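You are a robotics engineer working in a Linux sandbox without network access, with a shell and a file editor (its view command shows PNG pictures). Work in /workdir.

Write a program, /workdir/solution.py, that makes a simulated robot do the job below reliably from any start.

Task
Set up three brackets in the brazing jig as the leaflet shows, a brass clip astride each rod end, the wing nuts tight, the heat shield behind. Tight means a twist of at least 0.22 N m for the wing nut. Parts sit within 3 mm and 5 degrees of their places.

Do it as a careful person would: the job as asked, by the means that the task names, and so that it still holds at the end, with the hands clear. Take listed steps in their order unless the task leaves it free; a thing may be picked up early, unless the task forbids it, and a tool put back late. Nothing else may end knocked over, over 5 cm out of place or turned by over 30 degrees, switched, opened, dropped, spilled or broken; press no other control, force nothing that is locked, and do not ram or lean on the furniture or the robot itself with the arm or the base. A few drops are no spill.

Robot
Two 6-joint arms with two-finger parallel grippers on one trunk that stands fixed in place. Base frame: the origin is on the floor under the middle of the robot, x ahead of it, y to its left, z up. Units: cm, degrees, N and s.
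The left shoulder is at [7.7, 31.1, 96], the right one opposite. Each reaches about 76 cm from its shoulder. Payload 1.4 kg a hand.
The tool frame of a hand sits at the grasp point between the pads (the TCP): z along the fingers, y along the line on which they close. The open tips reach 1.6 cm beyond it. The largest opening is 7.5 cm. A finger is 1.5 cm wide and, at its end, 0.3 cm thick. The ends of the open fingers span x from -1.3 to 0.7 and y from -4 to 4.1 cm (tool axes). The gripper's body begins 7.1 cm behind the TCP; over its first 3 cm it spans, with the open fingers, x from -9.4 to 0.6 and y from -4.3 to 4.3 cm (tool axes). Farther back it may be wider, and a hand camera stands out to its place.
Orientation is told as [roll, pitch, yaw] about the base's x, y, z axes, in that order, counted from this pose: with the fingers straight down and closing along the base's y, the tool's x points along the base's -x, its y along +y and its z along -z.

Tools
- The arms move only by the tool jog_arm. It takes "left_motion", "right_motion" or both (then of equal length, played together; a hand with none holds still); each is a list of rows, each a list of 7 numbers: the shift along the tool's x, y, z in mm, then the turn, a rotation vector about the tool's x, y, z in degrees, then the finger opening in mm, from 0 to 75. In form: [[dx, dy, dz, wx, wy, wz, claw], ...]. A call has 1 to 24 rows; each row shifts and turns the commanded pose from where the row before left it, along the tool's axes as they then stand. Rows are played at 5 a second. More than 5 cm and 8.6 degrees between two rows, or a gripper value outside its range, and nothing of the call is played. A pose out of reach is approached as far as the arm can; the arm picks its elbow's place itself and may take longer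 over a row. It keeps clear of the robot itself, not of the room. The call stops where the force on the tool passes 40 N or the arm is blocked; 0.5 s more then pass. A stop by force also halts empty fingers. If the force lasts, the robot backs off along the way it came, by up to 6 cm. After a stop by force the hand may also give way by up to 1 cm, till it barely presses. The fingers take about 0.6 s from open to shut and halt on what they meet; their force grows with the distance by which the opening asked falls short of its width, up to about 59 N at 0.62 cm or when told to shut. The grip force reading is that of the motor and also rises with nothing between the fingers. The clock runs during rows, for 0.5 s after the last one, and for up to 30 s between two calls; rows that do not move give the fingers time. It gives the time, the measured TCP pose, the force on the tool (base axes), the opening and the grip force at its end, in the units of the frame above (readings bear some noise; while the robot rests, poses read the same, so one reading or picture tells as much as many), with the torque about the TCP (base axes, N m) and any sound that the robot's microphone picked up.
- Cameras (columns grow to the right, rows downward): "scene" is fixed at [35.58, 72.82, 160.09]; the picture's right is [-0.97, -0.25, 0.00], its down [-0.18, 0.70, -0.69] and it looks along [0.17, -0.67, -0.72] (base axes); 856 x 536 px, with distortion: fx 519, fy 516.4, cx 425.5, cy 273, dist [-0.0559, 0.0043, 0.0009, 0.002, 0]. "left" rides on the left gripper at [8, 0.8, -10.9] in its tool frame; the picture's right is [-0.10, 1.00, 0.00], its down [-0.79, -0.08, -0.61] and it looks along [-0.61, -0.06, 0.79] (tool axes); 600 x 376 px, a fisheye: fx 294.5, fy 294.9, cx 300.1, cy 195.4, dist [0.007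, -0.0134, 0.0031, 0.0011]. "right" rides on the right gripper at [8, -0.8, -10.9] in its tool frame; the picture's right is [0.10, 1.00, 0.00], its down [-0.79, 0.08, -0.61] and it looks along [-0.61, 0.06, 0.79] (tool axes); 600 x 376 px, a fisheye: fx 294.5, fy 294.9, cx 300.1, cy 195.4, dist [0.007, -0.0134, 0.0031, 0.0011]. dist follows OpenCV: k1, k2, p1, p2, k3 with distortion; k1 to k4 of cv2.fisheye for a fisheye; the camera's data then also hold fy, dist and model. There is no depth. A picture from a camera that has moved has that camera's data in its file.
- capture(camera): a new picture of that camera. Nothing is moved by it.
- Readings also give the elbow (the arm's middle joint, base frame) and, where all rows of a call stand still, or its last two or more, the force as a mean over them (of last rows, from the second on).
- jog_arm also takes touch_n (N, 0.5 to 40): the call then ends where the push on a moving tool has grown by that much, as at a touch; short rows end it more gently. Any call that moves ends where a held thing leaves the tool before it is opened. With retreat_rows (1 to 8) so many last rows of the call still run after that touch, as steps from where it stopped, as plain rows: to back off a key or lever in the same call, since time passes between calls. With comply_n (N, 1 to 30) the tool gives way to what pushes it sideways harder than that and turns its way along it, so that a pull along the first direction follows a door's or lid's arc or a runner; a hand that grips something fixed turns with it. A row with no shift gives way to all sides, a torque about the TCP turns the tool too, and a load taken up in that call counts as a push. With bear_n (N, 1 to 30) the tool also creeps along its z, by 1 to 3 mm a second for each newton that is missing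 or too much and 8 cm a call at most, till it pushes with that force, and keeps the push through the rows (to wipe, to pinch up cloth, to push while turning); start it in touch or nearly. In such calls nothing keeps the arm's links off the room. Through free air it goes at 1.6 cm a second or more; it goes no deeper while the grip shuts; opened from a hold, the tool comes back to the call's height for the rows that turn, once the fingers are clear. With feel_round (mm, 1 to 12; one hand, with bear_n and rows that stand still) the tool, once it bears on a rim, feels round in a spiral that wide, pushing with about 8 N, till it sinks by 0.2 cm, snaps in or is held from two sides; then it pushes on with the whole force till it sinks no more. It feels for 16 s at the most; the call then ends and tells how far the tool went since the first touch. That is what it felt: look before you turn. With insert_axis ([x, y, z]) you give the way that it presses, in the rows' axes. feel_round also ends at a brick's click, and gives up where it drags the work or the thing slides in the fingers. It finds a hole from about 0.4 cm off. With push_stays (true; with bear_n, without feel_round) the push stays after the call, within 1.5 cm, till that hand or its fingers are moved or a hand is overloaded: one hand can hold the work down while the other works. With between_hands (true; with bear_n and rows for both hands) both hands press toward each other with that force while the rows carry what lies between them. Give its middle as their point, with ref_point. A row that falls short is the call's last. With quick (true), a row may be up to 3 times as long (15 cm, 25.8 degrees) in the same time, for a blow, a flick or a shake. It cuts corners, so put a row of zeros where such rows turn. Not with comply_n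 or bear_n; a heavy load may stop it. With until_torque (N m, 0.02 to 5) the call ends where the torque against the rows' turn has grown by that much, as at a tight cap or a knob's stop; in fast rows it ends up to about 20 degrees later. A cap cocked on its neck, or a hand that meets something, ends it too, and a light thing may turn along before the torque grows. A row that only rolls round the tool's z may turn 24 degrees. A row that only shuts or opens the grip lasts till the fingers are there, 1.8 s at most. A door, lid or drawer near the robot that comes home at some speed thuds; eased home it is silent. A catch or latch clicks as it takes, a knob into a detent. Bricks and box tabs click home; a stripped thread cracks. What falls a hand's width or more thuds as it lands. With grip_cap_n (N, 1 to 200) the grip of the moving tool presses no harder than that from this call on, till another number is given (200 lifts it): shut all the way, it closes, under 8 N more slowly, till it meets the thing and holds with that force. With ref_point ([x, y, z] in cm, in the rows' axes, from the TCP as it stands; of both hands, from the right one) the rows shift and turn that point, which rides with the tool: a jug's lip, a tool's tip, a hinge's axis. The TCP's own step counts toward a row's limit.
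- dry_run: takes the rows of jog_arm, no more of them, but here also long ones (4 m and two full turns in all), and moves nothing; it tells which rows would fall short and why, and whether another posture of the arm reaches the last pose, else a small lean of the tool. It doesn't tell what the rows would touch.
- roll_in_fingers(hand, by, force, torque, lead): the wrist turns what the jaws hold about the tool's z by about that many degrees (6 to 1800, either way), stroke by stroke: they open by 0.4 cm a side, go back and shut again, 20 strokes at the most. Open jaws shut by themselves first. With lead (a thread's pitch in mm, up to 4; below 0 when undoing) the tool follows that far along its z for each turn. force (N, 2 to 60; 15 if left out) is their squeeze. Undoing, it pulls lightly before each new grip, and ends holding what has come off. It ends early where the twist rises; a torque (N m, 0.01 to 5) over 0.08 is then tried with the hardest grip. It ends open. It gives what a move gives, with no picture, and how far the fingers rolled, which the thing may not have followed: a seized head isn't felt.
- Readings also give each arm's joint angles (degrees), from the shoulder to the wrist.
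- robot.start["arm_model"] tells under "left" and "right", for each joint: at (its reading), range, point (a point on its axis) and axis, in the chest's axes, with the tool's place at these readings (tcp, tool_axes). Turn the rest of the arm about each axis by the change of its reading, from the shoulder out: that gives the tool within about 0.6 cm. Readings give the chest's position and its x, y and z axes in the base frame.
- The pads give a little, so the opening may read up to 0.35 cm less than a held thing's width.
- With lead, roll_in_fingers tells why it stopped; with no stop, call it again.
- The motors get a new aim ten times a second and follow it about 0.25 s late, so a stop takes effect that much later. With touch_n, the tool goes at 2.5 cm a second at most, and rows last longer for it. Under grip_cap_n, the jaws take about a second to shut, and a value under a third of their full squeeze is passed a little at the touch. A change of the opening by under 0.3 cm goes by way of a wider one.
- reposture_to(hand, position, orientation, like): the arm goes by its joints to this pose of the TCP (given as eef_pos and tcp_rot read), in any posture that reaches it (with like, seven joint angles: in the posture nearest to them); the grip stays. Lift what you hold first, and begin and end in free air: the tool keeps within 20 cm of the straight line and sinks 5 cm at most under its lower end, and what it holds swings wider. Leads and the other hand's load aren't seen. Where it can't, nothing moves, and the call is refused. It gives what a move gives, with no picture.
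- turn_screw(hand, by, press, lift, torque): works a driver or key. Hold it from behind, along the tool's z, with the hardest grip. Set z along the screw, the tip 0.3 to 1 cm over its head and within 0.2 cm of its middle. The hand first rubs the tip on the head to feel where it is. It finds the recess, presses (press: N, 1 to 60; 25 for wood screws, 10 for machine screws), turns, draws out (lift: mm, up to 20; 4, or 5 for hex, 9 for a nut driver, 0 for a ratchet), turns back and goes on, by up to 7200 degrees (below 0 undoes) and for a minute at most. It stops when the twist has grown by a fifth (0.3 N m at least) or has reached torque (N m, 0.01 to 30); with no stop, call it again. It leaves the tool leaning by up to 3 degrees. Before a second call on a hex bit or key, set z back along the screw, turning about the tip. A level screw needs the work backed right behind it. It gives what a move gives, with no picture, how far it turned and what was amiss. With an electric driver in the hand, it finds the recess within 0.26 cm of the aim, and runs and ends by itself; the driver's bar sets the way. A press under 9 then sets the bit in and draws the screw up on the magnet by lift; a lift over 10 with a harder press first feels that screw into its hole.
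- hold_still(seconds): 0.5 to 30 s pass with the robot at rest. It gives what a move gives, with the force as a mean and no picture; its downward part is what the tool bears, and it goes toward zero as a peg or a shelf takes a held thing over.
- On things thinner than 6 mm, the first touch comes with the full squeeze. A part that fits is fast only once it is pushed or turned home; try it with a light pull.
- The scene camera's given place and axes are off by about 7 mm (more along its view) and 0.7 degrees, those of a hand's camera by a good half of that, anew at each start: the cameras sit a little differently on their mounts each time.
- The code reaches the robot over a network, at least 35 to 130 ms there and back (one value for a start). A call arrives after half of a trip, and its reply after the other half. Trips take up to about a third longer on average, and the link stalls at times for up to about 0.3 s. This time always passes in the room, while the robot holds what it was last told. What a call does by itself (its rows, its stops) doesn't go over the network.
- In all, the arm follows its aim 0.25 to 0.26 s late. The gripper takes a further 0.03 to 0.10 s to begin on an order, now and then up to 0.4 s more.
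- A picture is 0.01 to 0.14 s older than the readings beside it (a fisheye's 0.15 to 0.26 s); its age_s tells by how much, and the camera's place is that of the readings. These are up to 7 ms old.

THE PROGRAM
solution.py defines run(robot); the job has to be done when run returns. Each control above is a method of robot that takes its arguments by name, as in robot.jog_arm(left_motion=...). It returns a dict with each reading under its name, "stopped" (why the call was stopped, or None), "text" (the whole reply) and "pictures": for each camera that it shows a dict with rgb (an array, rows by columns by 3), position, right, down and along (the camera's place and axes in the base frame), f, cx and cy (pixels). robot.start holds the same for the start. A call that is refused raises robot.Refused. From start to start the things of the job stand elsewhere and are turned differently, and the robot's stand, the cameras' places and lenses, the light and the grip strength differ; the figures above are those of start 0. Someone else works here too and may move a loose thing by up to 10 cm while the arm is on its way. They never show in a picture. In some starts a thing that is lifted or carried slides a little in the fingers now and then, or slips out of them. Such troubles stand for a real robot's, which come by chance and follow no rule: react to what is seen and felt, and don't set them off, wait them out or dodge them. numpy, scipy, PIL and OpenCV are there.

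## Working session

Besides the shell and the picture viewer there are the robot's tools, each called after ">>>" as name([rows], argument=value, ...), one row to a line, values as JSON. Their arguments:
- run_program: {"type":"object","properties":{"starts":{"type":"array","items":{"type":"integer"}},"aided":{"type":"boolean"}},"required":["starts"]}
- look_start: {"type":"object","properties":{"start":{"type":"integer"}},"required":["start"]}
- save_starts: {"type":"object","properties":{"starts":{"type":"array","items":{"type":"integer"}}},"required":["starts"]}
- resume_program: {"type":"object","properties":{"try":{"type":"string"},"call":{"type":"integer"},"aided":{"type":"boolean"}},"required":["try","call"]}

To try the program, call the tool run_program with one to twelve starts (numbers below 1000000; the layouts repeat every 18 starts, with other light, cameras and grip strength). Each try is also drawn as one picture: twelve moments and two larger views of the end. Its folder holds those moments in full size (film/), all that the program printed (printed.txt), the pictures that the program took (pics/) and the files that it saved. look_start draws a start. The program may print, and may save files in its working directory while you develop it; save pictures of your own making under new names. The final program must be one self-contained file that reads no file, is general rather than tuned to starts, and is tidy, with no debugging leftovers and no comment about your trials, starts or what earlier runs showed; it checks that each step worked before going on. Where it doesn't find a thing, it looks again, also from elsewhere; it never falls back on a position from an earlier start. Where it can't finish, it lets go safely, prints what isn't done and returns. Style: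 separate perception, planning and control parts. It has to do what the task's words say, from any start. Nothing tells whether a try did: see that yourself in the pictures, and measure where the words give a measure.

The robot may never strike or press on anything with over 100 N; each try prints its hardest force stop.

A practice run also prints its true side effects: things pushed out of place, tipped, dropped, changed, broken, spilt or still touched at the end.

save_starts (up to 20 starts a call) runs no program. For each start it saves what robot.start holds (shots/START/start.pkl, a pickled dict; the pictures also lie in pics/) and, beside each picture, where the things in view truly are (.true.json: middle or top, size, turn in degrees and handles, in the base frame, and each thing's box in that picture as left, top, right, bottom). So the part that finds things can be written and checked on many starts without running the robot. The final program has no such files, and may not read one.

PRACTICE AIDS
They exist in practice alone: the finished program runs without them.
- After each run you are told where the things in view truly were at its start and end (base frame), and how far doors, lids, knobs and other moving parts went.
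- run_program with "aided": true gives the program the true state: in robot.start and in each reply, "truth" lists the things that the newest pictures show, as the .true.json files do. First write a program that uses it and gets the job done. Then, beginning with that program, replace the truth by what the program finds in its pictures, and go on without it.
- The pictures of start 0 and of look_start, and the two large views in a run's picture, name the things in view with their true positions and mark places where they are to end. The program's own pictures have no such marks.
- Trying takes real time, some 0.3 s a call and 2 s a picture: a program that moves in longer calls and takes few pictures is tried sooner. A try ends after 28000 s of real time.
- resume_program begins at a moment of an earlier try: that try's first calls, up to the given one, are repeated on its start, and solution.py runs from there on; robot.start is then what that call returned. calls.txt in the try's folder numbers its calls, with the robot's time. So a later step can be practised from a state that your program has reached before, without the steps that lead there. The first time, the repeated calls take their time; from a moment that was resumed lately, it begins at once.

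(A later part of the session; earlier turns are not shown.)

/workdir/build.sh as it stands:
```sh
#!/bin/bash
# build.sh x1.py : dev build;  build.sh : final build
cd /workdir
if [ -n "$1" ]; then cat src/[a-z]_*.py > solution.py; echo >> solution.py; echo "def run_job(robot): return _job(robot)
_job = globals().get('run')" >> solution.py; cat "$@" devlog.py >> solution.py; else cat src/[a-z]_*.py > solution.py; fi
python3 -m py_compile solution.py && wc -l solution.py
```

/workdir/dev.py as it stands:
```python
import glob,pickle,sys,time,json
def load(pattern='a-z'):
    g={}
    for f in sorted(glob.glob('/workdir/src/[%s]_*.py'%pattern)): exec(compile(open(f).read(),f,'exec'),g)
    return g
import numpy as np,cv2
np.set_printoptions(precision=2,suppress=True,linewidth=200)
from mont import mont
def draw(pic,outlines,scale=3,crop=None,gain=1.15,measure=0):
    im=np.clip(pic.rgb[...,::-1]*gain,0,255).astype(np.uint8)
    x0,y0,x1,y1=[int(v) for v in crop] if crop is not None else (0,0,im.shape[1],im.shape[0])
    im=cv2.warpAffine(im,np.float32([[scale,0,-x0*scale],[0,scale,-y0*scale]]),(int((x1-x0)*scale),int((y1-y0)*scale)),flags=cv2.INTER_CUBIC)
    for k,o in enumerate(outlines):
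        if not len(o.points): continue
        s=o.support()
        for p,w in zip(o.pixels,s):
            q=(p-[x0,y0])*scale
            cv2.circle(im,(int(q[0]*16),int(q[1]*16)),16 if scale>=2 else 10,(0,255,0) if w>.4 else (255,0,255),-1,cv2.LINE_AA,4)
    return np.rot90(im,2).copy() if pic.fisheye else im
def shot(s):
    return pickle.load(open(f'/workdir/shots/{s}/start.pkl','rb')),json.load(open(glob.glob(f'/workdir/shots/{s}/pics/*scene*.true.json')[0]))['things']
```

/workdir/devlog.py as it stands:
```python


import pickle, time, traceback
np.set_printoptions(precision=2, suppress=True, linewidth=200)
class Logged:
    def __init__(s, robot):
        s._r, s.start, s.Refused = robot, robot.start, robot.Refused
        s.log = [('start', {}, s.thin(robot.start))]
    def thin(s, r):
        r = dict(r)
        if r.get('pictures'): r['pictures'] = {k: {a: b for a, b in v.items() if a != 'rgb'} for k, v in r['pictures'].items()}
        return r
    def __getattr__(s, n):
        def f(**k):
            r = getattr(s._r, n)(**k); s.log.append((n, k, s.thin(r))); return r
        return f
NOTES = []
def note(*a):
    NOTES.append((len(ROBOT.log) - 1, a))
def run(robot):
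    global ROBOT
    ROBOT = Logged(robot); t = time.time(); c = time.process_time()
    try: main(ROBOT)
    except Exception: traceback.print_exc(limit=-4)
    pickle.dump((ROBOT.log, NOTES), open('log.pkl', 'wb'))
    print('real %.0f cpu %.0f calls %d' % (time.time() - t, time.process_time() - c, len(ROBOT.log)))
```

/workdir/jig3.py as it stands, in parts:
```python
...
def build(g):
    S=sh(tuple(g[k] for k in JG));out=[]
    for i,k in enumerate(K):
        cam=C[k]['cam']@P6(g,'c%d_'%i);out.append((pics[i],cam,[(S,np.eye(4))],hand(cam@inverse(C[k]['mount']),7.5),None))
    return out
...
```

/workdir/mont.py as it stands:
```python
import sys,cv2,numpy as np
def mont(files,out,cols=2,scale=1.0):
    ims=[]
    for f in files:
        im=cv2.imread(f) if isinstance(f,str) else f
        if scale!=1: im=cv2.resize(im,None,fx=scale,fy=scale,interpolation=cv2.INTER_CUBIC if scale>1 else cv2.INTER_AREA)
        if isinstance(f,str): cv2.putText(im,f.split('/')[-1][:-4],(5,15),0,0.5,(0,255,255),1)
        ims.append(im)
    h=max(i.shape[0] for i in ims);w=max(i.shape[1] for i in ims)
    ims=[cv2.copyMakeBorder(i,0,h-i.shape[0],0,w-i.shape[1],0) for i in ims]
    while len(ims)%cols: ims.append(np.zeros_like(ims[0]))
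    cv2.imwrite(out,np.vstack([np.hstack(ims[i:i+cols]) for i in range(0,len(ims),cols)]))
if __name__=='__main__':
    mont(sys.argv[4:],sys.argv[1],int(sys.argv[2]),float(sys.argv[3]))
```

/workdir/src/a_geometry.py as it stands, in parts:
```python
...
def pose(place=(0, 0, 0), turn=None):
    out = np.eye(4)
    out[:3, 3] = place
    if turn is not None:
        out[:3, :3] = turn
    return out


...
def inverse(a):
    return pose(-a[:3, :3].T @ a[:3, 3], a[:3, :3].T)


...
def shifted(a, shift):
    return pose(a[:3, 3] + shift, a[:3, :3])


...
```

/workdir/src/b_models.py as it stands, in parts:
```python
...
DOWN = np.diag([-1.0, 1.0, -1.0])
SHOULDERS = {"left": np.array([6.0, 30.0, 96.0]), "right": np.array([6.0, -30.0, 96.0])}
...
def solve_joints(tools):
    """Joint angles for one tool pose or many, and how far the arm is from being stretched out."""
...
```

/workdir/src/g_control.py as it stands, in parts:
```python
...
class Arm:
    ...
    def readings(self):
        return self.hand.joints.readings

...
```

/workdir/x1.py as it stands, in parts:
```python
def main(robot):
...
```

```bash
cd /workdir && cat > t4.py <<'E'
from dev import *
globals().update(load('a-e'))
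for n in (6,3):
    log,N=pickle.load(open(f'runs/008_start{n}/log.pkl','rb'))
    M=None
    for i,a in N:
        if a[0]=='q':
            print('q',a[1]);r=log[i][2];T=pose(r['left_eef_pos']-SHOULDERS['left'],Rotation.from_euler('xyz',r['left_tcp_rot'],degrees=True).as_matrix()@DOWN)
        if a[0]=='ser':
            if M is None:
                r=log[0][2];p=r['pictures']['left'];M=inverse(pose(r['left_eef_pos'],Rotation.from_euler('xyz',r['left_tcp_rot'],degrees=True).as_matrix()@DOWN))@pose(p['position'],np.array([p['right'],p['down'],p['along']]).T)
            q=solve_joints(shifted(a[2]@inverse(M),-SHOULDERS['left']))[0];print('  ',a[1],log[i][2].get('clock'),q-a[3])
    for i,a in N:
        if a[0]=='settle': print(a[1],a[2],a[3],a[4],a[5],a[6],'%.2f'%np.linalg.norm(a[6]))
E
python3 t4.py; sed -n 5,35p runs/008_start6/calls.txt | tr '\n' ';'
```

```text
q [-0.09 -0.36  0.25  0.88 -0.24  0.4 ]
   glide None [-0.1  -0.29  0.13  0.86 -0.17  0.38]
   glide None [-0.11 -0.29  0.12  0.81 -0.12  0.32]
   glide None [-0.11 -0.29  0.12  0.75 -0.1   0.3 ]
   glide None [-0.1  -0.35  0.19  0.67 -0.1   0.28]
   glide None [-0.1  -0.35  0.22  0.64 -0.1   0.27]
   glide None [-0.1  -0.33  0.19  0.64 -0.09  0.27]
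   glide None [-0.06 -0.31  0.12  0.63 -0.1   0.27]
   glide None [-0.04 -0.16 -0.1   0.66 -0.09  0.28]
   glide None [-0.02 -0.13 -0.19  0.66 -0.11  0.29]
   glide None [-0.01 -0.12 -0.22  0.67 -0.11  0.3 ]
   glide None [-0.02 -0.12 -0.23  0.67 -0.11  0.29]
   glide None [-0.02 -0.11 -0.23  0.67 -0.11  0.29]
q [-0.1  -0.25 -0.02 -0.46 -0.27 -0.56]
   step None [-0.07 -0.25  0.03 -0.5  -0.22 -0.59]
   step None [-0.04 -0.26  0.08 -0.52 -0.23 -0.57]
   step None [-0.03 -0.26  0.08 -0.51 -0.24 -0.56]
   step None [-0.03 -0.26  0.08 -0.51 -0.24 -0.56]
   step None [-0.03 -0.26  0.08 -0.51 -0.25 -0.55]
   step None [-0.03 -0.26  0.07 -0.5  -0.25 -0.55]
   step None [-0.04 -0.24  0.05 -0.49 -0.25 -0.56]
   step None [-0.04 -0.24  0.05 -0.49 -0.25 -0.55]
   step None [-0.04 -0.24  0.05 -0.49 -0.25 -0.56]
   step None [-0.04 -0.24  0.05 -0.49 -0.25 -0.56]
   step None [-0.04 -0.24  0.05 -0.48 -0.24 -0.55]
   step None [-0.04 -0.24  0.05 -0.48 -0.24 -0.55]
0 0 0 [ 0.14 -0.12  0.33 -0.31  0.01 -0.16] [ 0.16  0.13  0.45 -0.99 -0.57  0.49] [-0.03 -0.13  0.03] 0.13
0 0 1 [ 0.06 -0.06 -0.09  0.13  0.11 -0.14] [ 0.08  0.19  0.03 -0.55 -0.47  0.51] [-0.04 -0.07 -0.08] 0.11
0 0 2 [ 0.06 -0.12 -0.44 -0.06  0.05 -0.15] [ 0.13  0.13 -0.32  0.49 -0.53  0.5 ] [-0.26  0.06 -0.4 ] 0.48
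0 0 3 [-0.02  0.02  0.25 -0.29  0.1  -0.13] [ 0.11 -0.18 -0.07  0.25 -0.48  0.52] [ 0.02 -0.01  0.12] 0.12
0 0 4 [-0.05  0.01  0.16 -0.2   0.22 -0.15] [ 0.09 -0.19  0.25 -0.75 -0.36  0.5 ] [ 0.   -0.01  0.07] 0.07
0 0 5 [-0.05 -0.    0.2  -0.24  0.22 -0.15] [ 0.08 -0.2   0.46 -0.99 -0.36  0.5 ] [ 0.01 -0.01  0.08] 0.08
1 1 0 [ 0.04  0.08 -0.11  0.04 -0.25 -0.21] [ 0.01  0.33  0.01 -0.64  0.33 -0.86] [-0.02  0.07  0.02] 0.07
1 1 1 [ 0.06  0.01  0.03 -0.05 -0.32 -0.11] [ 0.03  0.26  0.15 -0.73  0.26 -0.76] [0.01 0.05 0.03] 0.06
1 1 2 [-0.13 -0.04 -0.05  0.08  0.25 -0.03] [-0.09  0.21  0.07 -0.6  -0.21 -0.68] [ 0.01  0.04 -0.06] 0.07
1 1 3 [-0.03 -0.09 -0.06  0.13  0.25 -0.03] [-0.12  0.16  0.06 -0.55 -0.22 -0.68] [-0.02 -0.04 -0.09] 0.10
1 1 4 [ 0.03  0.1  -0.33  0.14  0.31  0.2 ] [-0.05 -0.1  -0.21  0.68 -0.15 -0.45] [-0.16 -0.06 -0.11] 0.20
1 1 5 [ 0.08 -0.   -0.01 -0.11 -0.03  0.24] [-0.01  0.2  -0.23  0.57  0.43 -0.41] [-0.07 -0.04 -0.03] 0.08
2 2 0 [-0.02 -0.11 -0.32 -0.08 -0.05  0.14] [-0.02 -0.11 -0.32 -0.08 -0.05  0.14] [-0.19  0.11 -0.31] 0.38
2 2 1 [-0.01 -0.11 -0.26 -0.14 -0.12  0.22] [-0.01 -0.11 -0.26 -0.14 -0.12  0.22] [-0.18  0.11 -0.29] 0.36
2 2 2 [ 0.07 -0.06  0.36 -0.22 -0.21  0.24] [ 0.07 -0.26  0.09 -0.76 -0.21  0.24] [ 0.08 -0.05  0.13] 0.16
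2 2 3 [ 0.04  0.04 -0.19  0.24 -0.13  0.14] [ 0.1  -0.16 -0.09 -0.53 -0.13  0.14] [-0.01 -0.   -0.03] 0.03
2 2 4 [ 0.02  0.17 -0.37  0.19 -0.18  0.21] [ 0.09 -0.03 -0.47  0.73 -0.18  0.21] [-0.09  0.06 -0.04] 0.11
2 2 5 [ 0.    0.03  0.27 -0.21 -0.17  0.19] [ 0.07  0.23 -0.2   0.52 -0.17  0.19] [0.07 0.01 0.15] 0.17
3 0 0 [ 0.14  0.05  0.12 -0.14 -0.09 -0.12] [ 0.16  0.3   0.24 -0.82 -0.67  0.53] [-0.02 -0.1   0.09] 0.14
3 0 1 [ 0.14 -0.    0.21 -0.18 -0.09 -0.12] [ 0.17  0.25  0.33 -0.86 -0.67  0.53] [-0.   -0.11  0.09] 0.14
3 0 2 [-0.03 -0.07  0.11 -0.02 -0.08 -0.26] [ 0.14  0.18  0.44 -0.88 -0.66  0.39] [ 0.07  0.05 -0.  ] 0.09
3 0 3 [-0.09  0.   -0.05  0.03  0.06 -0.31] [ 0.07 -0.2   0.39 -0.83 -0.52  0.34] [ 0.03  0.09 -0.02] 0.10
3 0 4 [ 0.15  0.03 -0.17  0.15 -0.03 -0.2 ] [ 0.1  -0.17  0.27 -0.71 -0.61  0.45] [-0.06 -0.11 -0.05] 0.13
3 0 5 [ 0.03  0.06 -0.12  0.05  0.04 -0.3 ] [ 0.13 -0.14 -0.22  0.59 -0.54  0.35] [-0.03 -0.01 -0.01] 0.03
4 1 0 [ 0.01 -0.08  0.43 -0.4  -0.17  0.1 ] [ 0.02  0.17  0.55 -1.08  0.41 -0.55] [0.05 0.01 0.12] 0.13
4 1 1 [-0.02 -0.15  0.52 -0.39 -0.06  0.07] [-0.01  0.1   0.64 -1.07  0.52 -0.58] [ 0.08 -0.01  0.11] 0.13
4 1 2 [-0.   -0.07  0.37 -0.23 -0.1   0.07] [ 0.01 -0.27  1.01 -1.3   0.48 -0.58] [ 0.08 -0.02  0.13] 0.15
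4 1 3 [-0.04 -0.03 -0.03 -0.18 -0.09  0.11] [-0.03 -0.29  0.98 -1.47  0.49 -0.54] [-0.04  0.09 -0.08] 0.13
4 1 4 [-0.09  0.1  -0.99  0.86 -0.07  0.1 ] [-0.08 -0.16  0.02 -0.61  0.51 -0.55] [-0.04  0.15 -0.35] 0.38
4 1 5 [ 0.06 -0.08  0.02 -0.08 -0.12  0.09] [-0.02  0.12 -0.08  0.47  0.46 -0.56] [-0.04 -0.02 -0.08] 0.09
5 2 0 [-0.01  0.07 -0.26 -0.12 -0.16  0.12] [-0.01  0.07 -0.26 -0.12 -0.16  0.12] [-0.15  0.12 -0.13] 0.23
5 2 1 [-0.01  0.06 -0.27 -0.1  -0.16  0.12] [-0.01  0.06 -0.27 -0.1  -0.16  0.12] [-0.15  0.12 -0.14] 0.23
5 2 2 [-0.06  0.06  0.11 -0.08 -0.06  0.06] [-0.06  0.06 -0.16 -0.08 -0.06  0.06] [0.06 0.04 0.1 ] 0.12
5 2 3 [ 0.1   0.11 -0.4  -0.02 -0.16  0.13] [ 0.05  0.11 -0.3  -0.02 -0.16  0.13] [-0.22  0.05 -0.16] 0.27
5 2 4 [-0.1  -0.01  0.16 -0.16 -0.03  0.03] [-0.05  0.19 -0.14 -0.16 -0.03  0.03] [0.06 0.07 0.06] 0.11
5 2 5 [ 0.04 -0.02  0.11 -0.09 -0.05  0.06] [-0.01  0.18  0.21 -0.64 -0.05  0.06] [ 0.01 -0.03  0.03] 0.05
6 0 0 [ 0.05 -0.13  0.32 -0.4   0.09  0.06] [ 0.    0.12  0.44 -1.08 -0.49  0.71] [-0.04 -0.07  0.  ] 0.08
6 0 1 [ 0.05 -0.1   0.22 -0.24  0.11  0.07] [ 0.    0.15  0.34 -0.92 -0.47  0.72] [-0.03 -0.08  0.  ] 0.08
6 0 2 [-0.07 -0.04 -0.13  0.24  0.2  -0.45] [-0.02 -0.24  0.21 -0.68 -0.38  0.2 ] [ 0.03  0.02 -0.06] 0.07
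6 0 3 [ 0.   -0.04  0.34 -0.55  0.22  0.02] [-0.04 -0.24  0.25 -0.   -0.36 -0.5 ] [-0.06 -0.05  0.07] 0.10
6 0 4 [-0.06  0.01  0.15 -0.51  0.27  0.03] [-0.11 -0.19  0.39 -1.06 -0.31 -0.49] [-0.12  0.02  0.  ] 0.12
6 0 5 [-0.04  0.01 -0.16  0.24  0.1   0.03] [-0.14 -0.19  0.23 -0.82  0.56 -0.49] [ 0.    0.   -0.04] 0.04
7 1 0 [-0.12  0.08 -0.22  0.11  0.31 -0.23] [-0.16  0.33 -0.1  -0.57  0.89 -0.88] [-0.05  0.06 -0.06] 0.10
7 1 1 [-0.08 -0.   -0.2   0.12  0.1   0.04] [-0.11  0.25 -0.08 -0.56  0.68 -0.61] [-0.04  0.06 -0.1 ] 0.13
7 1 2 [-0.02 -0.12  0.24  0.    0.12  0.05] [-0.13  0.13  0.15 -0.68  0.7  -0.6 ] [ 0.1  -0.08  0.05] 0.13
7 1 3 [ 0.13 -0.05  0.01 -0.02 -0.28  0.12] [ 0.02 -0.25  0.16 -0.7   0.3  -0.53] [-0.02 -0.03 -0.03] 0.05
7 1 4 [-0.01  0.07 -0.25  0.18 -0.03  0.16] [ 0.04 -0.13 -0.1  -0.5  -0.49 -0.49] [-0.05  0.03 -0.06] 0.09
7 1 5 [-0.   -0.05 -0.07 -0.15  0.19  0.13] [ 0.04  0.15 -0.18  0.39 -0.28 -0.52] [-0.11 -0.01 -0.12] 0.16
8 2 0 [-0.03 -0.15  0.01 -0.3   0.03 -0.41] [-0.03 -0.15  0.01 -0.3   0.03 -0.41] [-0.1   0.11 -0.19] 0.24
8 2 1 [-0.02 -0.11 -0.11 -0.13 -0.01 -0.43] [-0.02 -0.11 -0.11 -0.13 -0.01 -0.43] [-0.09  0.11 -0.19] 0.24
8 2 2 [ 0.02 -0.07  0.05 -0.08  0.04 -0.33] [ 0.02 -0.27 -0.06 -0.62  0.04 -0.85] [-0.02  0.   -0.05] 0.06
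8 2 3 [ 0.04 -0.04 -0.03  0.06 -0.01 -0.34] [ 0.04 -0.31 -0.15 -0.48 -0.01 -0.86] [-0.01 -0.01 -0.04] 0.04
8 2 4 [ 0.06 -0.08  0.09 -0.05 -0.08 -0.24] [ 0.06 -0.35 -0.03 -0.59 -0.08 -0.76] [-0.   -0.02 -0.02] 0.03
8 2 5 [-0.04 -0.    0.08 -0.08 -0.02 -0.33] [ 0.02 -0.35 -0.04 -0.63 -0.02 -0.85] [0.03 0.06 0.03] 0.07
9 0 0 [-0.03  0.04  0.11 -0.24  0.14 -0.03] [-0.03  0.29  0.23 -0.92 -0.44  0.62] [-0.03  0.    0.06] 0.07
9 0 1 [-0.02  0.06  0.03 -0.17  0.16 -0.41] [-0.02  0.31  0.15 -0.85 -0.42  0.24] [-0.04  0.02  0.04] 0.06
9 0 2 [ 0.04  0.03 -0.53  0.73  0.23 -0.09] [ 0.04  0.34 -0.41 -0.12 -0.35 -0.61] [-0.02 -0.1  -0.16] 0.19
9 0 3 [-0.15  0.    0.22 -0.05  0.53 -0.07] [-0.15  0.31 -0.2   0.5  -0.05 -0.59] [ 0.08 -0.04  0.12] 0.15
9 0 4 [ 0.1  -0.02 -0.02 -0.17  0.03  0.01] [-0.05  0.3   0.08  0.38  0.5  -0.51] [-0.11 -0.08 -0.06] 0.15
9 0 5 [-0.12 -0.06 -0.25  0.1  -0.01  0.07] [-0.07  0.26 -0.15 -0.44  0.45 -0.45] [-0.04  0.14 -0.19] 0.24
10 1 0 [-0.02  0.2  -0.27  0.26  0.07 -0.15] [-0.05  0.45 -0.15 -0.42 -0.51  0.5 ] [-0.    0.01  0.07] 0.07
10 1 1 [ 0.06  0.14 -0.23  0.3  -0.08 -0.09] [ 0.02  0.39 -0.11 -0.38 -0.66  0.56] [ 0.01 -0.03  0.05] 0.06
10 1 2 [-0.09 -0.15  0.13 -0.21  0.13 -0.09] [-0.04  0.25  0.03  0.33 -0.45  0.56] [-0.    0.06 -0.09] 0.11
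10 1 3 [ 0.02  0.07 -0.44  0.33  0.31 -0.37] [-0.02 -0.13 -0.34 -0.21 -0.27  0.28] [-0.11 -0.04 -0.14] 0.19
10 1 4 [-0.   -0.02  0.06 -0.05  0.06 -0.31] [-0.05  0.18 -0.28  0.5   0.52  0.34] [0.02 0.   0.01] 0.02
10 1 5 [ 0.01  0.01  0.01 -0.01 -0.05 -0.3 ] [-0.04  0.21 -0.34  0.54  0.42  0.35] [0.02 0.02 0.01] 0.03
11 2 0 [-0.06 -0.09 -0.06 -0.25 -0.02 -0.37] [-0.06 -0.09 -0.06 -0.25 -0.02 -0.37] [-0.08  0.14 -0.17] 0.23
11 2 1 [-0.09 -0.09 -0.06 -0.25 -0.   -0.4 ] [-0.09 -0.09 -0.06 -0.25 -0.   -0.4 ] [-0.07  0.16 -0.17] 0.24
11 2 2 [-0.01 -0.09  0.46 -0.37 -0.03 -0.32] [-0.1  -0.29  0.46 -0.91 -0.03 -0.32] [0.1  0.01 0.13] 0.16
11 2 3 [-0.    0.02 -0.11 -0.01 -0.04 -0.32] [-0.09 -0.27  0.35 -0.92 -0.04 -0.32] [-0.03  0.06 -0.05] 0.08
11 2 4 [ 0.05 -0.01  0.67 -0.06  0.03 -0.33] [-0.04 -0.3   0.57 -0.97  0.03 -0.33] [ 0.28 -0.15  0.4 ] 0.51
11 2 5 [ 0.08  0.05 -0.45  0.4  -0.03 -0.33] [-0.   -0.23  0.12 -0.51 -0.03 -0.33] [-0.08 -0.01 -0.15] 0.17
q [-0.14 -0.03  0.23  0.63 -0.42  0.58]
   glide None [-0.08 -0.09  0.4   0.43 -0.42  0.54]
   glide None [-0.07 -0.1   0.41  0.35 -0.42  0.53]
   glide None [-0.08 -0.12  0.41  0.34 -0.41  0.51]
   glide None [-0.08 -0.1   0.38  0.34 -0.41  0.51]
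   glide None [-0.08 -0.11  0.39  0.34 -0.41  0.51]
   glide None [-0.08 -0.11  0.39  0.33 -0.41  0.51]
   glide None [-0.08 -0.11  0.39  0.33 -0.41  0.51]
   glide None [-0.08 -0.11  0.39  0.33 -0.41  0.51]
   glide None [-0.08 -0.11  0.39  0.33 -0.41  0.51]
   glide None [-0.07 -0.11  0.4   0.33 -0.41  0.51]
   glide None [-0.07 -0.11  0.4   0.32 -0.41  0.51]
   glide None [-0.08 -0.12  0.4   0.32 -0.41  0.51]
q [ 0.   -0.2   0.08 -0.97 -0.87 -0.41]
   step None [ 0.05 -0.19  0.06 -0.77 -0.84 -0.38]
   step None [ 0.03 -0.2   0.08 -0.65 -0.74 -0.38]
   step None [ 0.03 -0.2   0.08 -0.61 -0.71 -0.38]
   step None [ 0.03 -0.21  0.1  -0.6  -0.7  -0.38]
   step None [ 0.04 -0.18  0.08 -0.59 -0.68 -0.38]
   step None [ 0.05 -0.15  0.1  -0.61 -0.65 -0.37]
   step None [ 0.03 -0.15  0.17 -0.68 -0.63 -0.35]
   step None [-0.01 -0.14  0.18 -0.67 -0.6  -0.36]
   step None [-0.01 -0.17  0.25 -0.68 -0.58 -0.35]
   step None [-0.01 -0.16  0.26 -0.7  -0.58 -0.36]
   step None [-0.01 -0.16  0.26 -0.69 -0.57 -0.35]
   step None [-0.01 -0.16  0.26 -0.69 -0.57 -0.36]
0 0 0 [ 0.21 -0.04  0.1  -0.33 -0.2   0.02] [ 0.21  0.21  0.22 -1.01 -0.78  0.67] [-0.14 -0.1  -0.05] 0.18
0 0 1 [ 0.1  -0.03  0.02 -0.09 -0.06 -0.19] [ 0.1   0.22  0.14 -0.77 -0.64  0.46] [-0.05 -0.05 -0.03] 0.08
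0 0 2 [ 0.05 -0.04  0.01 -0.06 -0.09 -0.16] [ 0.15  0.21  0.13 -0.74 -0.67  0.49] [-0.02  0.   -0.04] 0.04
0 0 3 [ 0.05 -0.04  0.   -0.04 -0.09 -0.16] [ 0.15  0.21  0.12 -0.72 -0.67  0.49] [-0.02  0.   -0.05] 0.05
0 0 4 [-0.02 -0.08  0.07 -0.1   0.05 -0.21] [ 0.08  0.17  0.19 -0.78 -0.53  0.44] [ 0.    0.02 -0.05] 0.05
0 0 5 [-0.    0.09 -0.34  0.15 -0.02 -0.12] [ 0.09 -0.11 -0.22 -0.53 -0.6   0.53] [-0.08  0.06 -0.1 ] 0.14
1 1 0 [ 0.07 -0.11  0.25 -0.43 -0.15  0.12] [ 0.07  0.14  0.37 -1.11  0.43 -0.53] [-0.04 -0.   -0.01] 0.04
1 1 1 [ 0.07 -0.11  0.22 -0.28 -0.15  0.17] [ 0.07  0.14  0.34 -0.96  0.43 -0.48] [-0.01 -0.02 -0.  ] 0.02
1 1 2 [ 0.02  0.05 -0.49  0.49 -0.16  0.15] [ 0.09 -0.15 -0.15 -0.47  0.42 -0.5 ] [-0.07  0.06 -0.15] 0.17
1 1 3 [-0.07  0.1  -0.33  0.31 -0.07  0.14] [-0.   -0.1  -0.48  0.85  0.51 -0.51] [-0.02  0.09 -0.05] 0.10
1 1 4 [ 0.04 -0.01  0.16 -0.31 -0.14  0.15] [-0.    0.19 -0.31  0.54  0.44 -0.5 ] [-0.03  0.01  0.03] 0.04
1 1 5 [ 0.01 -0.02 -0.01 -0.23 -0.09  0.15] [-0.04  0.18  0.09 -0.77  0.49 -0.5 ] [-0.08  0.05 -0.06] 0.11
2 2 0 [ 0.03 -0.11 -0.03 -0.39 -0.28  0.18] [ 0.03 -0.11 -0.03 -0.39 -0.28  0.18] [-0.15  0.11 -0.19] 0.26
2 2 1 [-0.   -0.05 -0.15 -0.21 -0.16  0.14] [-0.   -0.05 -0.15 -0.21 -0.16  0.14] [-0.14  0.11 -0.18] 0.25
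2 2 2 [ 0.11 -0.03  0.06 -0.05 -0.27  0.2 ] [ 0.11 -0.03 -0.1  -0.59 -0.27  0.2 ] [-0.01 -0.03  0.  ] 0.04
2 2 3 [-0.08 -0.02 -0.24  0.37  0.08  0.13] [ 0.02 -0.02 -0.4  -0.18 -0.38  0.13] [ 0.02  0.04 -0.09] 0.10
2 2 4 [ 0.08 -0.04 -0.18  0.42 -0.07  0.17] [ 0.03 -0.04 -0.58  0.96 -0.53  0.17] [ 0.02 -0.08 -0.06] 0.11
2 2 5 [-0.13 -0.14  0.65 -0.59  0.33  0.1 ] [-0.09 -0.14  0.08  0.37 -0.13  0.1 ] [ 0.1  -0.02  0.16] 0.19
3 0 0 [ 0.09  0.06  0.05  0.02 -0.08  0.17] [ 0.09  0.31  0.17 -0.66 -0.66  0.82] [ 0.01 -0.08  0.09] 0.12
3 0 1 [ 0.08  0.01  0.11 -0.02 -0.01  0.08] [ 0.09  0.26  0.23 -0.7  -0.59  0.73] [ 0.02 -0.09  0.08] 0.12
3 0 2 [-0.01  0.04 -0.12  0.09 -0.05  0.07] [ 0.08  0.29  0.12 -0.59 -0.63  0.72] [-0.01  0.02 -0.02] 0.03
3 0 3 [-0.02 -0.16  0.52  0.19 -0.03  0.11] [ 0.07  0.09  0.42 -0.49 -0.61  0.76] [ 0.29 -0.08  0.21] 0.37
3 0 4 [-0.03 -0.06  0.02 -0.24  0.19 -0.25] [ 0.05 -0.26  0.44  0.31 -0.39  0.4 ] [-0.08  0.02 -0.08] 0.12
3 0 5 [-0.13 -0.02  0.13 -0.2   0.31 -0.29] [-0.05 -0.22  0.55 -0.75 -0.27  0.36] [0.01 0.06 0.03] 0.07
4 1 0 [-0.08 -0.21  0.58 -0.49 -0.03 -0.03] [-0.07  0.04  0.7  -1.17  0.55 -0.68] [0.09 0.05 0.07] 0.12
4 1 1 [-0.08 -0.27  0.67 -0.51 -0.03 -0.03] [-0.07 -0.02  0.79 -1.19  0.55 -0.68] [0.11 0.04 0.06] 0.13
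4 1 2 [-0.13 -0.1  -0.37  0.14 -0.04 -0.02] [-0.2  -0.3   0.42 -1.06  0.54 -0.67] [-0.04  0.19 -0.3 ] 0.36
4 1 3 [ 0.08  0.05 -0.34  0.48 -0.08  0.11] [-0.12 -0.25 -0.44  1.03  0.5  -0.54] [-0.   -0.08 -0.07] 0.10
4 1 4 [-0.01 -0.1   0.96 -1.02 -0.2   0.2 ] [ 0.04 -0.4   0.52  0.01  0.38 -0.45] [0.06 0.02 0.31] 0.32
4 1 5 [-0.12 -0.13  0.54 -0.89 -0.2   0.26] [-0.07 -0.54  1.05 -1.43  0.38 -0.39] [-0.01  0.19  0.04] 0.20
5 2 0 [ 0.17 -0.05  0.33 -0.41 -0.29  0.25] [ 0.17 -0.05  0.33 -0.41 -0.29  0.25] [-0.01 -0.08  0.08] 0.11
5 2 1 [ 0.17 -0.06  0.32 -0.39 -0.29  0.25] [ 0.17 -0.06  0.32 -0.39 -0.29  0.25] [-0.01 -0.08  0.07] 0.11
5 2 2 [-0.07 -0.05  0.12 -0.25  0.25  0.22] [ 0.1  -0.05  0.45 -0.8  -0.22  0.22] [-0.04 -0.01 -0.02] 0.04
5 2 3 [ 0.   -0.06  0.13 -0.26  0.2   0.28] [-0.05 -0.06  0.58 -1.06 -0.27  0.28] [-0.06 -0.06 -0.02] 0.09
5 2 4 [ 0.01 -0.05  0.1  -0.23  0.19  0.28] [-0.04 -0.05  0.68 -1.29 -0.27  0.28] [-0.07 -0.06 -0.03] 0.10
5 2 5 [-0.03 -0.11  0.22 -0.39  0.23  0.26] [-0.08 -0.11  0.9  -1.68 -0.24  0.26] [-0.06 -0.04 -0.04] 0.08
6 0 0 [-0.06 -0.07  0.43 -0.28  0.11  0.02] [-0.05  0.18  0.55 -0.96 -0.47  0.67] [ 0.11 -0.04  0.15] 0.19
6 0 1 [-0.06 -0.1   0.45 -0.27  0.11  0.02] [-0.06  0.15  0.57 -0.95 -0.47  0.67] [ 0.12 -0.04  0.14] 0.19
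6 0 2 [-0.05 -0.07  0.31 -0.25  0.09  0.01] [-0.11 -0.27  0.88 -1.2  -0.49  0.66] [ 0.06 -0.01  0.08] 0.10
6 0 3 [ 0.08 -0.01 -0.41  0.09  0.12 -0.01] [-0.03 -0.28  0.47 -1.11 -0.46  0.64] [-0.22 -0.01 -0.24] 0.32
6 0 4 [-0.05 -0.03  0.29  0.43  0.13 -0.26] [ 0.   -0.3   0.2  -0.77 -0.45  0.39] [ 0.29 -0.12  0.25] 0.40
6 0 5 [-0.08 -0.01  0.11 -0.02  0.12 -0.23] [-0.03 -0.28  0.31  0.52 -0.46  0.42] [0.07 0.02 0.06] 0.10
7 1 0 [-0.06  0.    0.25 -0.35  0.01 -0.09] [-0.05  0.25  0.37 -1.03  0.59 -0.74] [0.03 0.04 0.08] 0.10
7 1 1 [-0.04 -0.01  0.22 -0.23 -0.08 -0.02] [-0.03  0.24  0.34 -0.91  0.5  -0.67] [0.06 0.03 0.08] 0.10
7 1 2 [ 0.01 -0.    0.05 -0.06 -0.05 -0.05] [ 0.02  0.25  0.4  -0.97  0.53 -0.7 ] [0.01 0.   0.02] 0.02
7 1 3 [ 0.02  0.01  0.02 -0.03 -0.06 -0.05] [ 0.03  0.26  0.36 -0.94  0.52 -0.7 ] [-0.    0.    0.01] 0.01
7 1 4 [ 0.02 -0.    0.   -0.01 -0.06 -0.05] [ 0.03  0.25  0.35 -0.92  0.52 -0.7 ] [-0.  0.  0.] 0.00
7 1 5 [ 0.02 -0.06  0.09 -0.14 -0.04 -0.04] [ 0.02  0.19  0.43 -1.05  0.54 -0.69] [-0.01  0.   -0.02] 0.02
8 2 0 [ 0.01 -0.27  0.33 -0.64 -0.01 -0.26] [ 0.01 -0.27  0.33 -0.64 -0.01 -0.26] [-0.1   0.07 -0.16] 0.20
8 2 1 [ 0.05 -0.26  0.3  -0.61  0.03 -0.31] [ 0.05 -0.26  0.3  -0.61  0.03 -0.31] [-0.12  0.03 -0.16] 0.21
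8 2 2 [-0.04 -0.26  0.56 -0.62  0.06 -0.3 ] [ 0.01 -0.52  0.87 -1.23  0.06 -0.3 ] [ 0.02  0.03 -0.01] 0.04
8 2 3 [-0.09 -0.26  0.56 -0.63  0.04 -0.26] [-0.04 -0.78  1.43 -1.86  0.04 -0.26] [ 0.04  0.08 -0.01] 0.09
8 2 4 [-0.11  0.21 -0.62  0.64  0.   -0.3 ] [-0.16 -0.57  0.81 -1.22  0.   -0.3 ] [ 0.02  0.13 -0.07] 0.15
8 2 5 [ 0.17  0.15 -0.21  0.37 -0.08 -0.27] [ 0.01  0.35 -0.31  0.91 -0.08 -0.27] [-0.01 -0.13  0.08] 0.15
9 0 0 [ 0.06 -0.1   0.56 -0.44  0.21  0.11] [ 0.09  0.15  0.68 -1.12 -0.37  0.76] [ 0.04 -0.16  0.17] 0.23
9 0 1 [ 0.   -0.09  0.43 -0.21  0.23  0.05] [ 0.04  0.16  0.55 -0.89 -0.35  0.7 ] [ 0.08 -0.12  0.14] 0.20
9 0 2 [ 0.01 -0.05  0.43 -0.25  0.23  0.05] [ 0.04 -0.25  0.98 -1.14 -0.35  0.7 ] [ 0.07 -0.12  0.17] 0.22
9 0 3 [-0.01 -0.07 -0.25  0.14  0.18  0.08] [ 0.02 -0.27  0.73 -0.99 -0.4   0.73] [-0.09 -0.02 -0.2 ] 0.22
9 0 4 [ 0.11 -0.01  0.73 -0.29  0.19  0.02] [ 0.14 -0.28  0.63  0.26 -0.39  0.67] [ 0.16 -0.25  0.39] 0.49
9 0 5 [-0.07 -0.08  0.35 -0.64  0.31 -0.03] [ 0.07 -0.35  0.98 -1.18 -0.27  0.62] [-0.08  0.01  0.01] 0.08
10 1 0 [ 0.05 -0.27  0.93 -0.85 -0.09 -0.06] [ 0.01 -0.02  1.05 -1.53 -0.67  0.59] [ 0.1  -0.06  0.16] 0.20
10 1 1 [ 0.05 -0.26  0.87 -0.7  -0.08 -0.05] [ 0.02 -0.01  0.99 -1.38 -0.66  0.6 ] [ 0.12 -0.08  0.16] 0.21
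10 1 2 [ 0.01 -0.21  0.48 -0.46 -0.06 -0.1 ] [ 0.05 -0.41  1.47 -1.84 -0.64  0.55] [0.05 0.   0.01] 0.05
10 1 3 [ 0.13 -0.1  -0.59  0.71 -0.15 -0.05] [ 0.18 -0.52  0.88 -1.13 -0.73  0.6 ] [-0.07 -0.05 -0.32] 0.33
10 1 4 [-0.09  0.08  0.25  0.18 -0.01 -0.09] [ 0.09 -0.43  0.15  0.72 -0.59  0.56] [0.23 0.   0.27] 0.35
10 1 5 [-0.06 -0.37  0.8  -1.06  0.15 -0.34] [-0.1  -0.17  0.95 -0.34 -0.43  0.31] [-0.02  0.05 -0.05] 0.08
11 2 0 [-0.02 -0.35  0.68 -0.53  0.   -0.26] [-0.02 -0.35  0.68 -0.53  0.   -0.26] [ 0.11 -0.   -0.  ] 0.11
11 2 1 [-0.01 -0.35  0.71 -0.56 -0.   -0.25] [-0.01 -0.35  0.71 -0.56 -0.   -0.25] [ 0.11 -0.01  0.01] 0.11
11 2 2 [-0.04 -0.31  0.69 -0.58  0.02 -0.28] [-0.04 -0.66  1.39 -1.14  0.02 -0.28] [0.11 0.02 0.03] 0.11
11 2 3 [ 0.02  0.1  -0.63 -0.07 -0.04 -0.24] [ 0.02 -0.56  0.76 -1.2  -0.04 -0.24] [-0.29  0.15 -0.32] 0.46
11 2 4 [ 0.06 -0.15  0.52  0.13 -0.05 -0.25] [ 0.06  0.05  0.43 -1.   -0.05 -0.25] [ 0.26 -0.14  0.22] 0.37
11 2 5 [ 0.01 -0.06 -0.09 -0.05 -0.12 -0.24] [ 0.07 -0.26  0.34  0.5  -0.12 -0.24] [-0.04  0.07 -0.12] 0.14
5 8.1 s jog_arm;6 8.1 s capture;7 8.2 s capture;8 8.3 s capture;9 8.3 s capture;10 8.4 s capture;11 8.5 s capture;12 8.5 s capture;13 8.6 s capture;14 8.7 s capture;15 8.7 s capture;16 8.8 s capture;17 8.8 s capture;18 9.7 s jog_arm;19 9.8 s capture;20 9.8 s capture;21 9.9 s capture;22 10.0 s capture;23 10.0 s capture;24 10.1 s capture;25 10.2 s capture;26 10.2 s capture;27 10.3 s capture;28 10.3 s capture;29 10.4 s capture;30 10.5 s capture;31 12.5 s jog_arm;32 15.7 s jog_arm;33 16.8 s hold_still;34 17.7 s jog_arm;35 18.7 s jog_arm;
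```

```bash
cd /workdir
python3 mont.py v/a.png 2 1 runs/008_start6/pics/003_scene.png runs/008_start3/pics/003_scene.png
```

```text
(no output)
```

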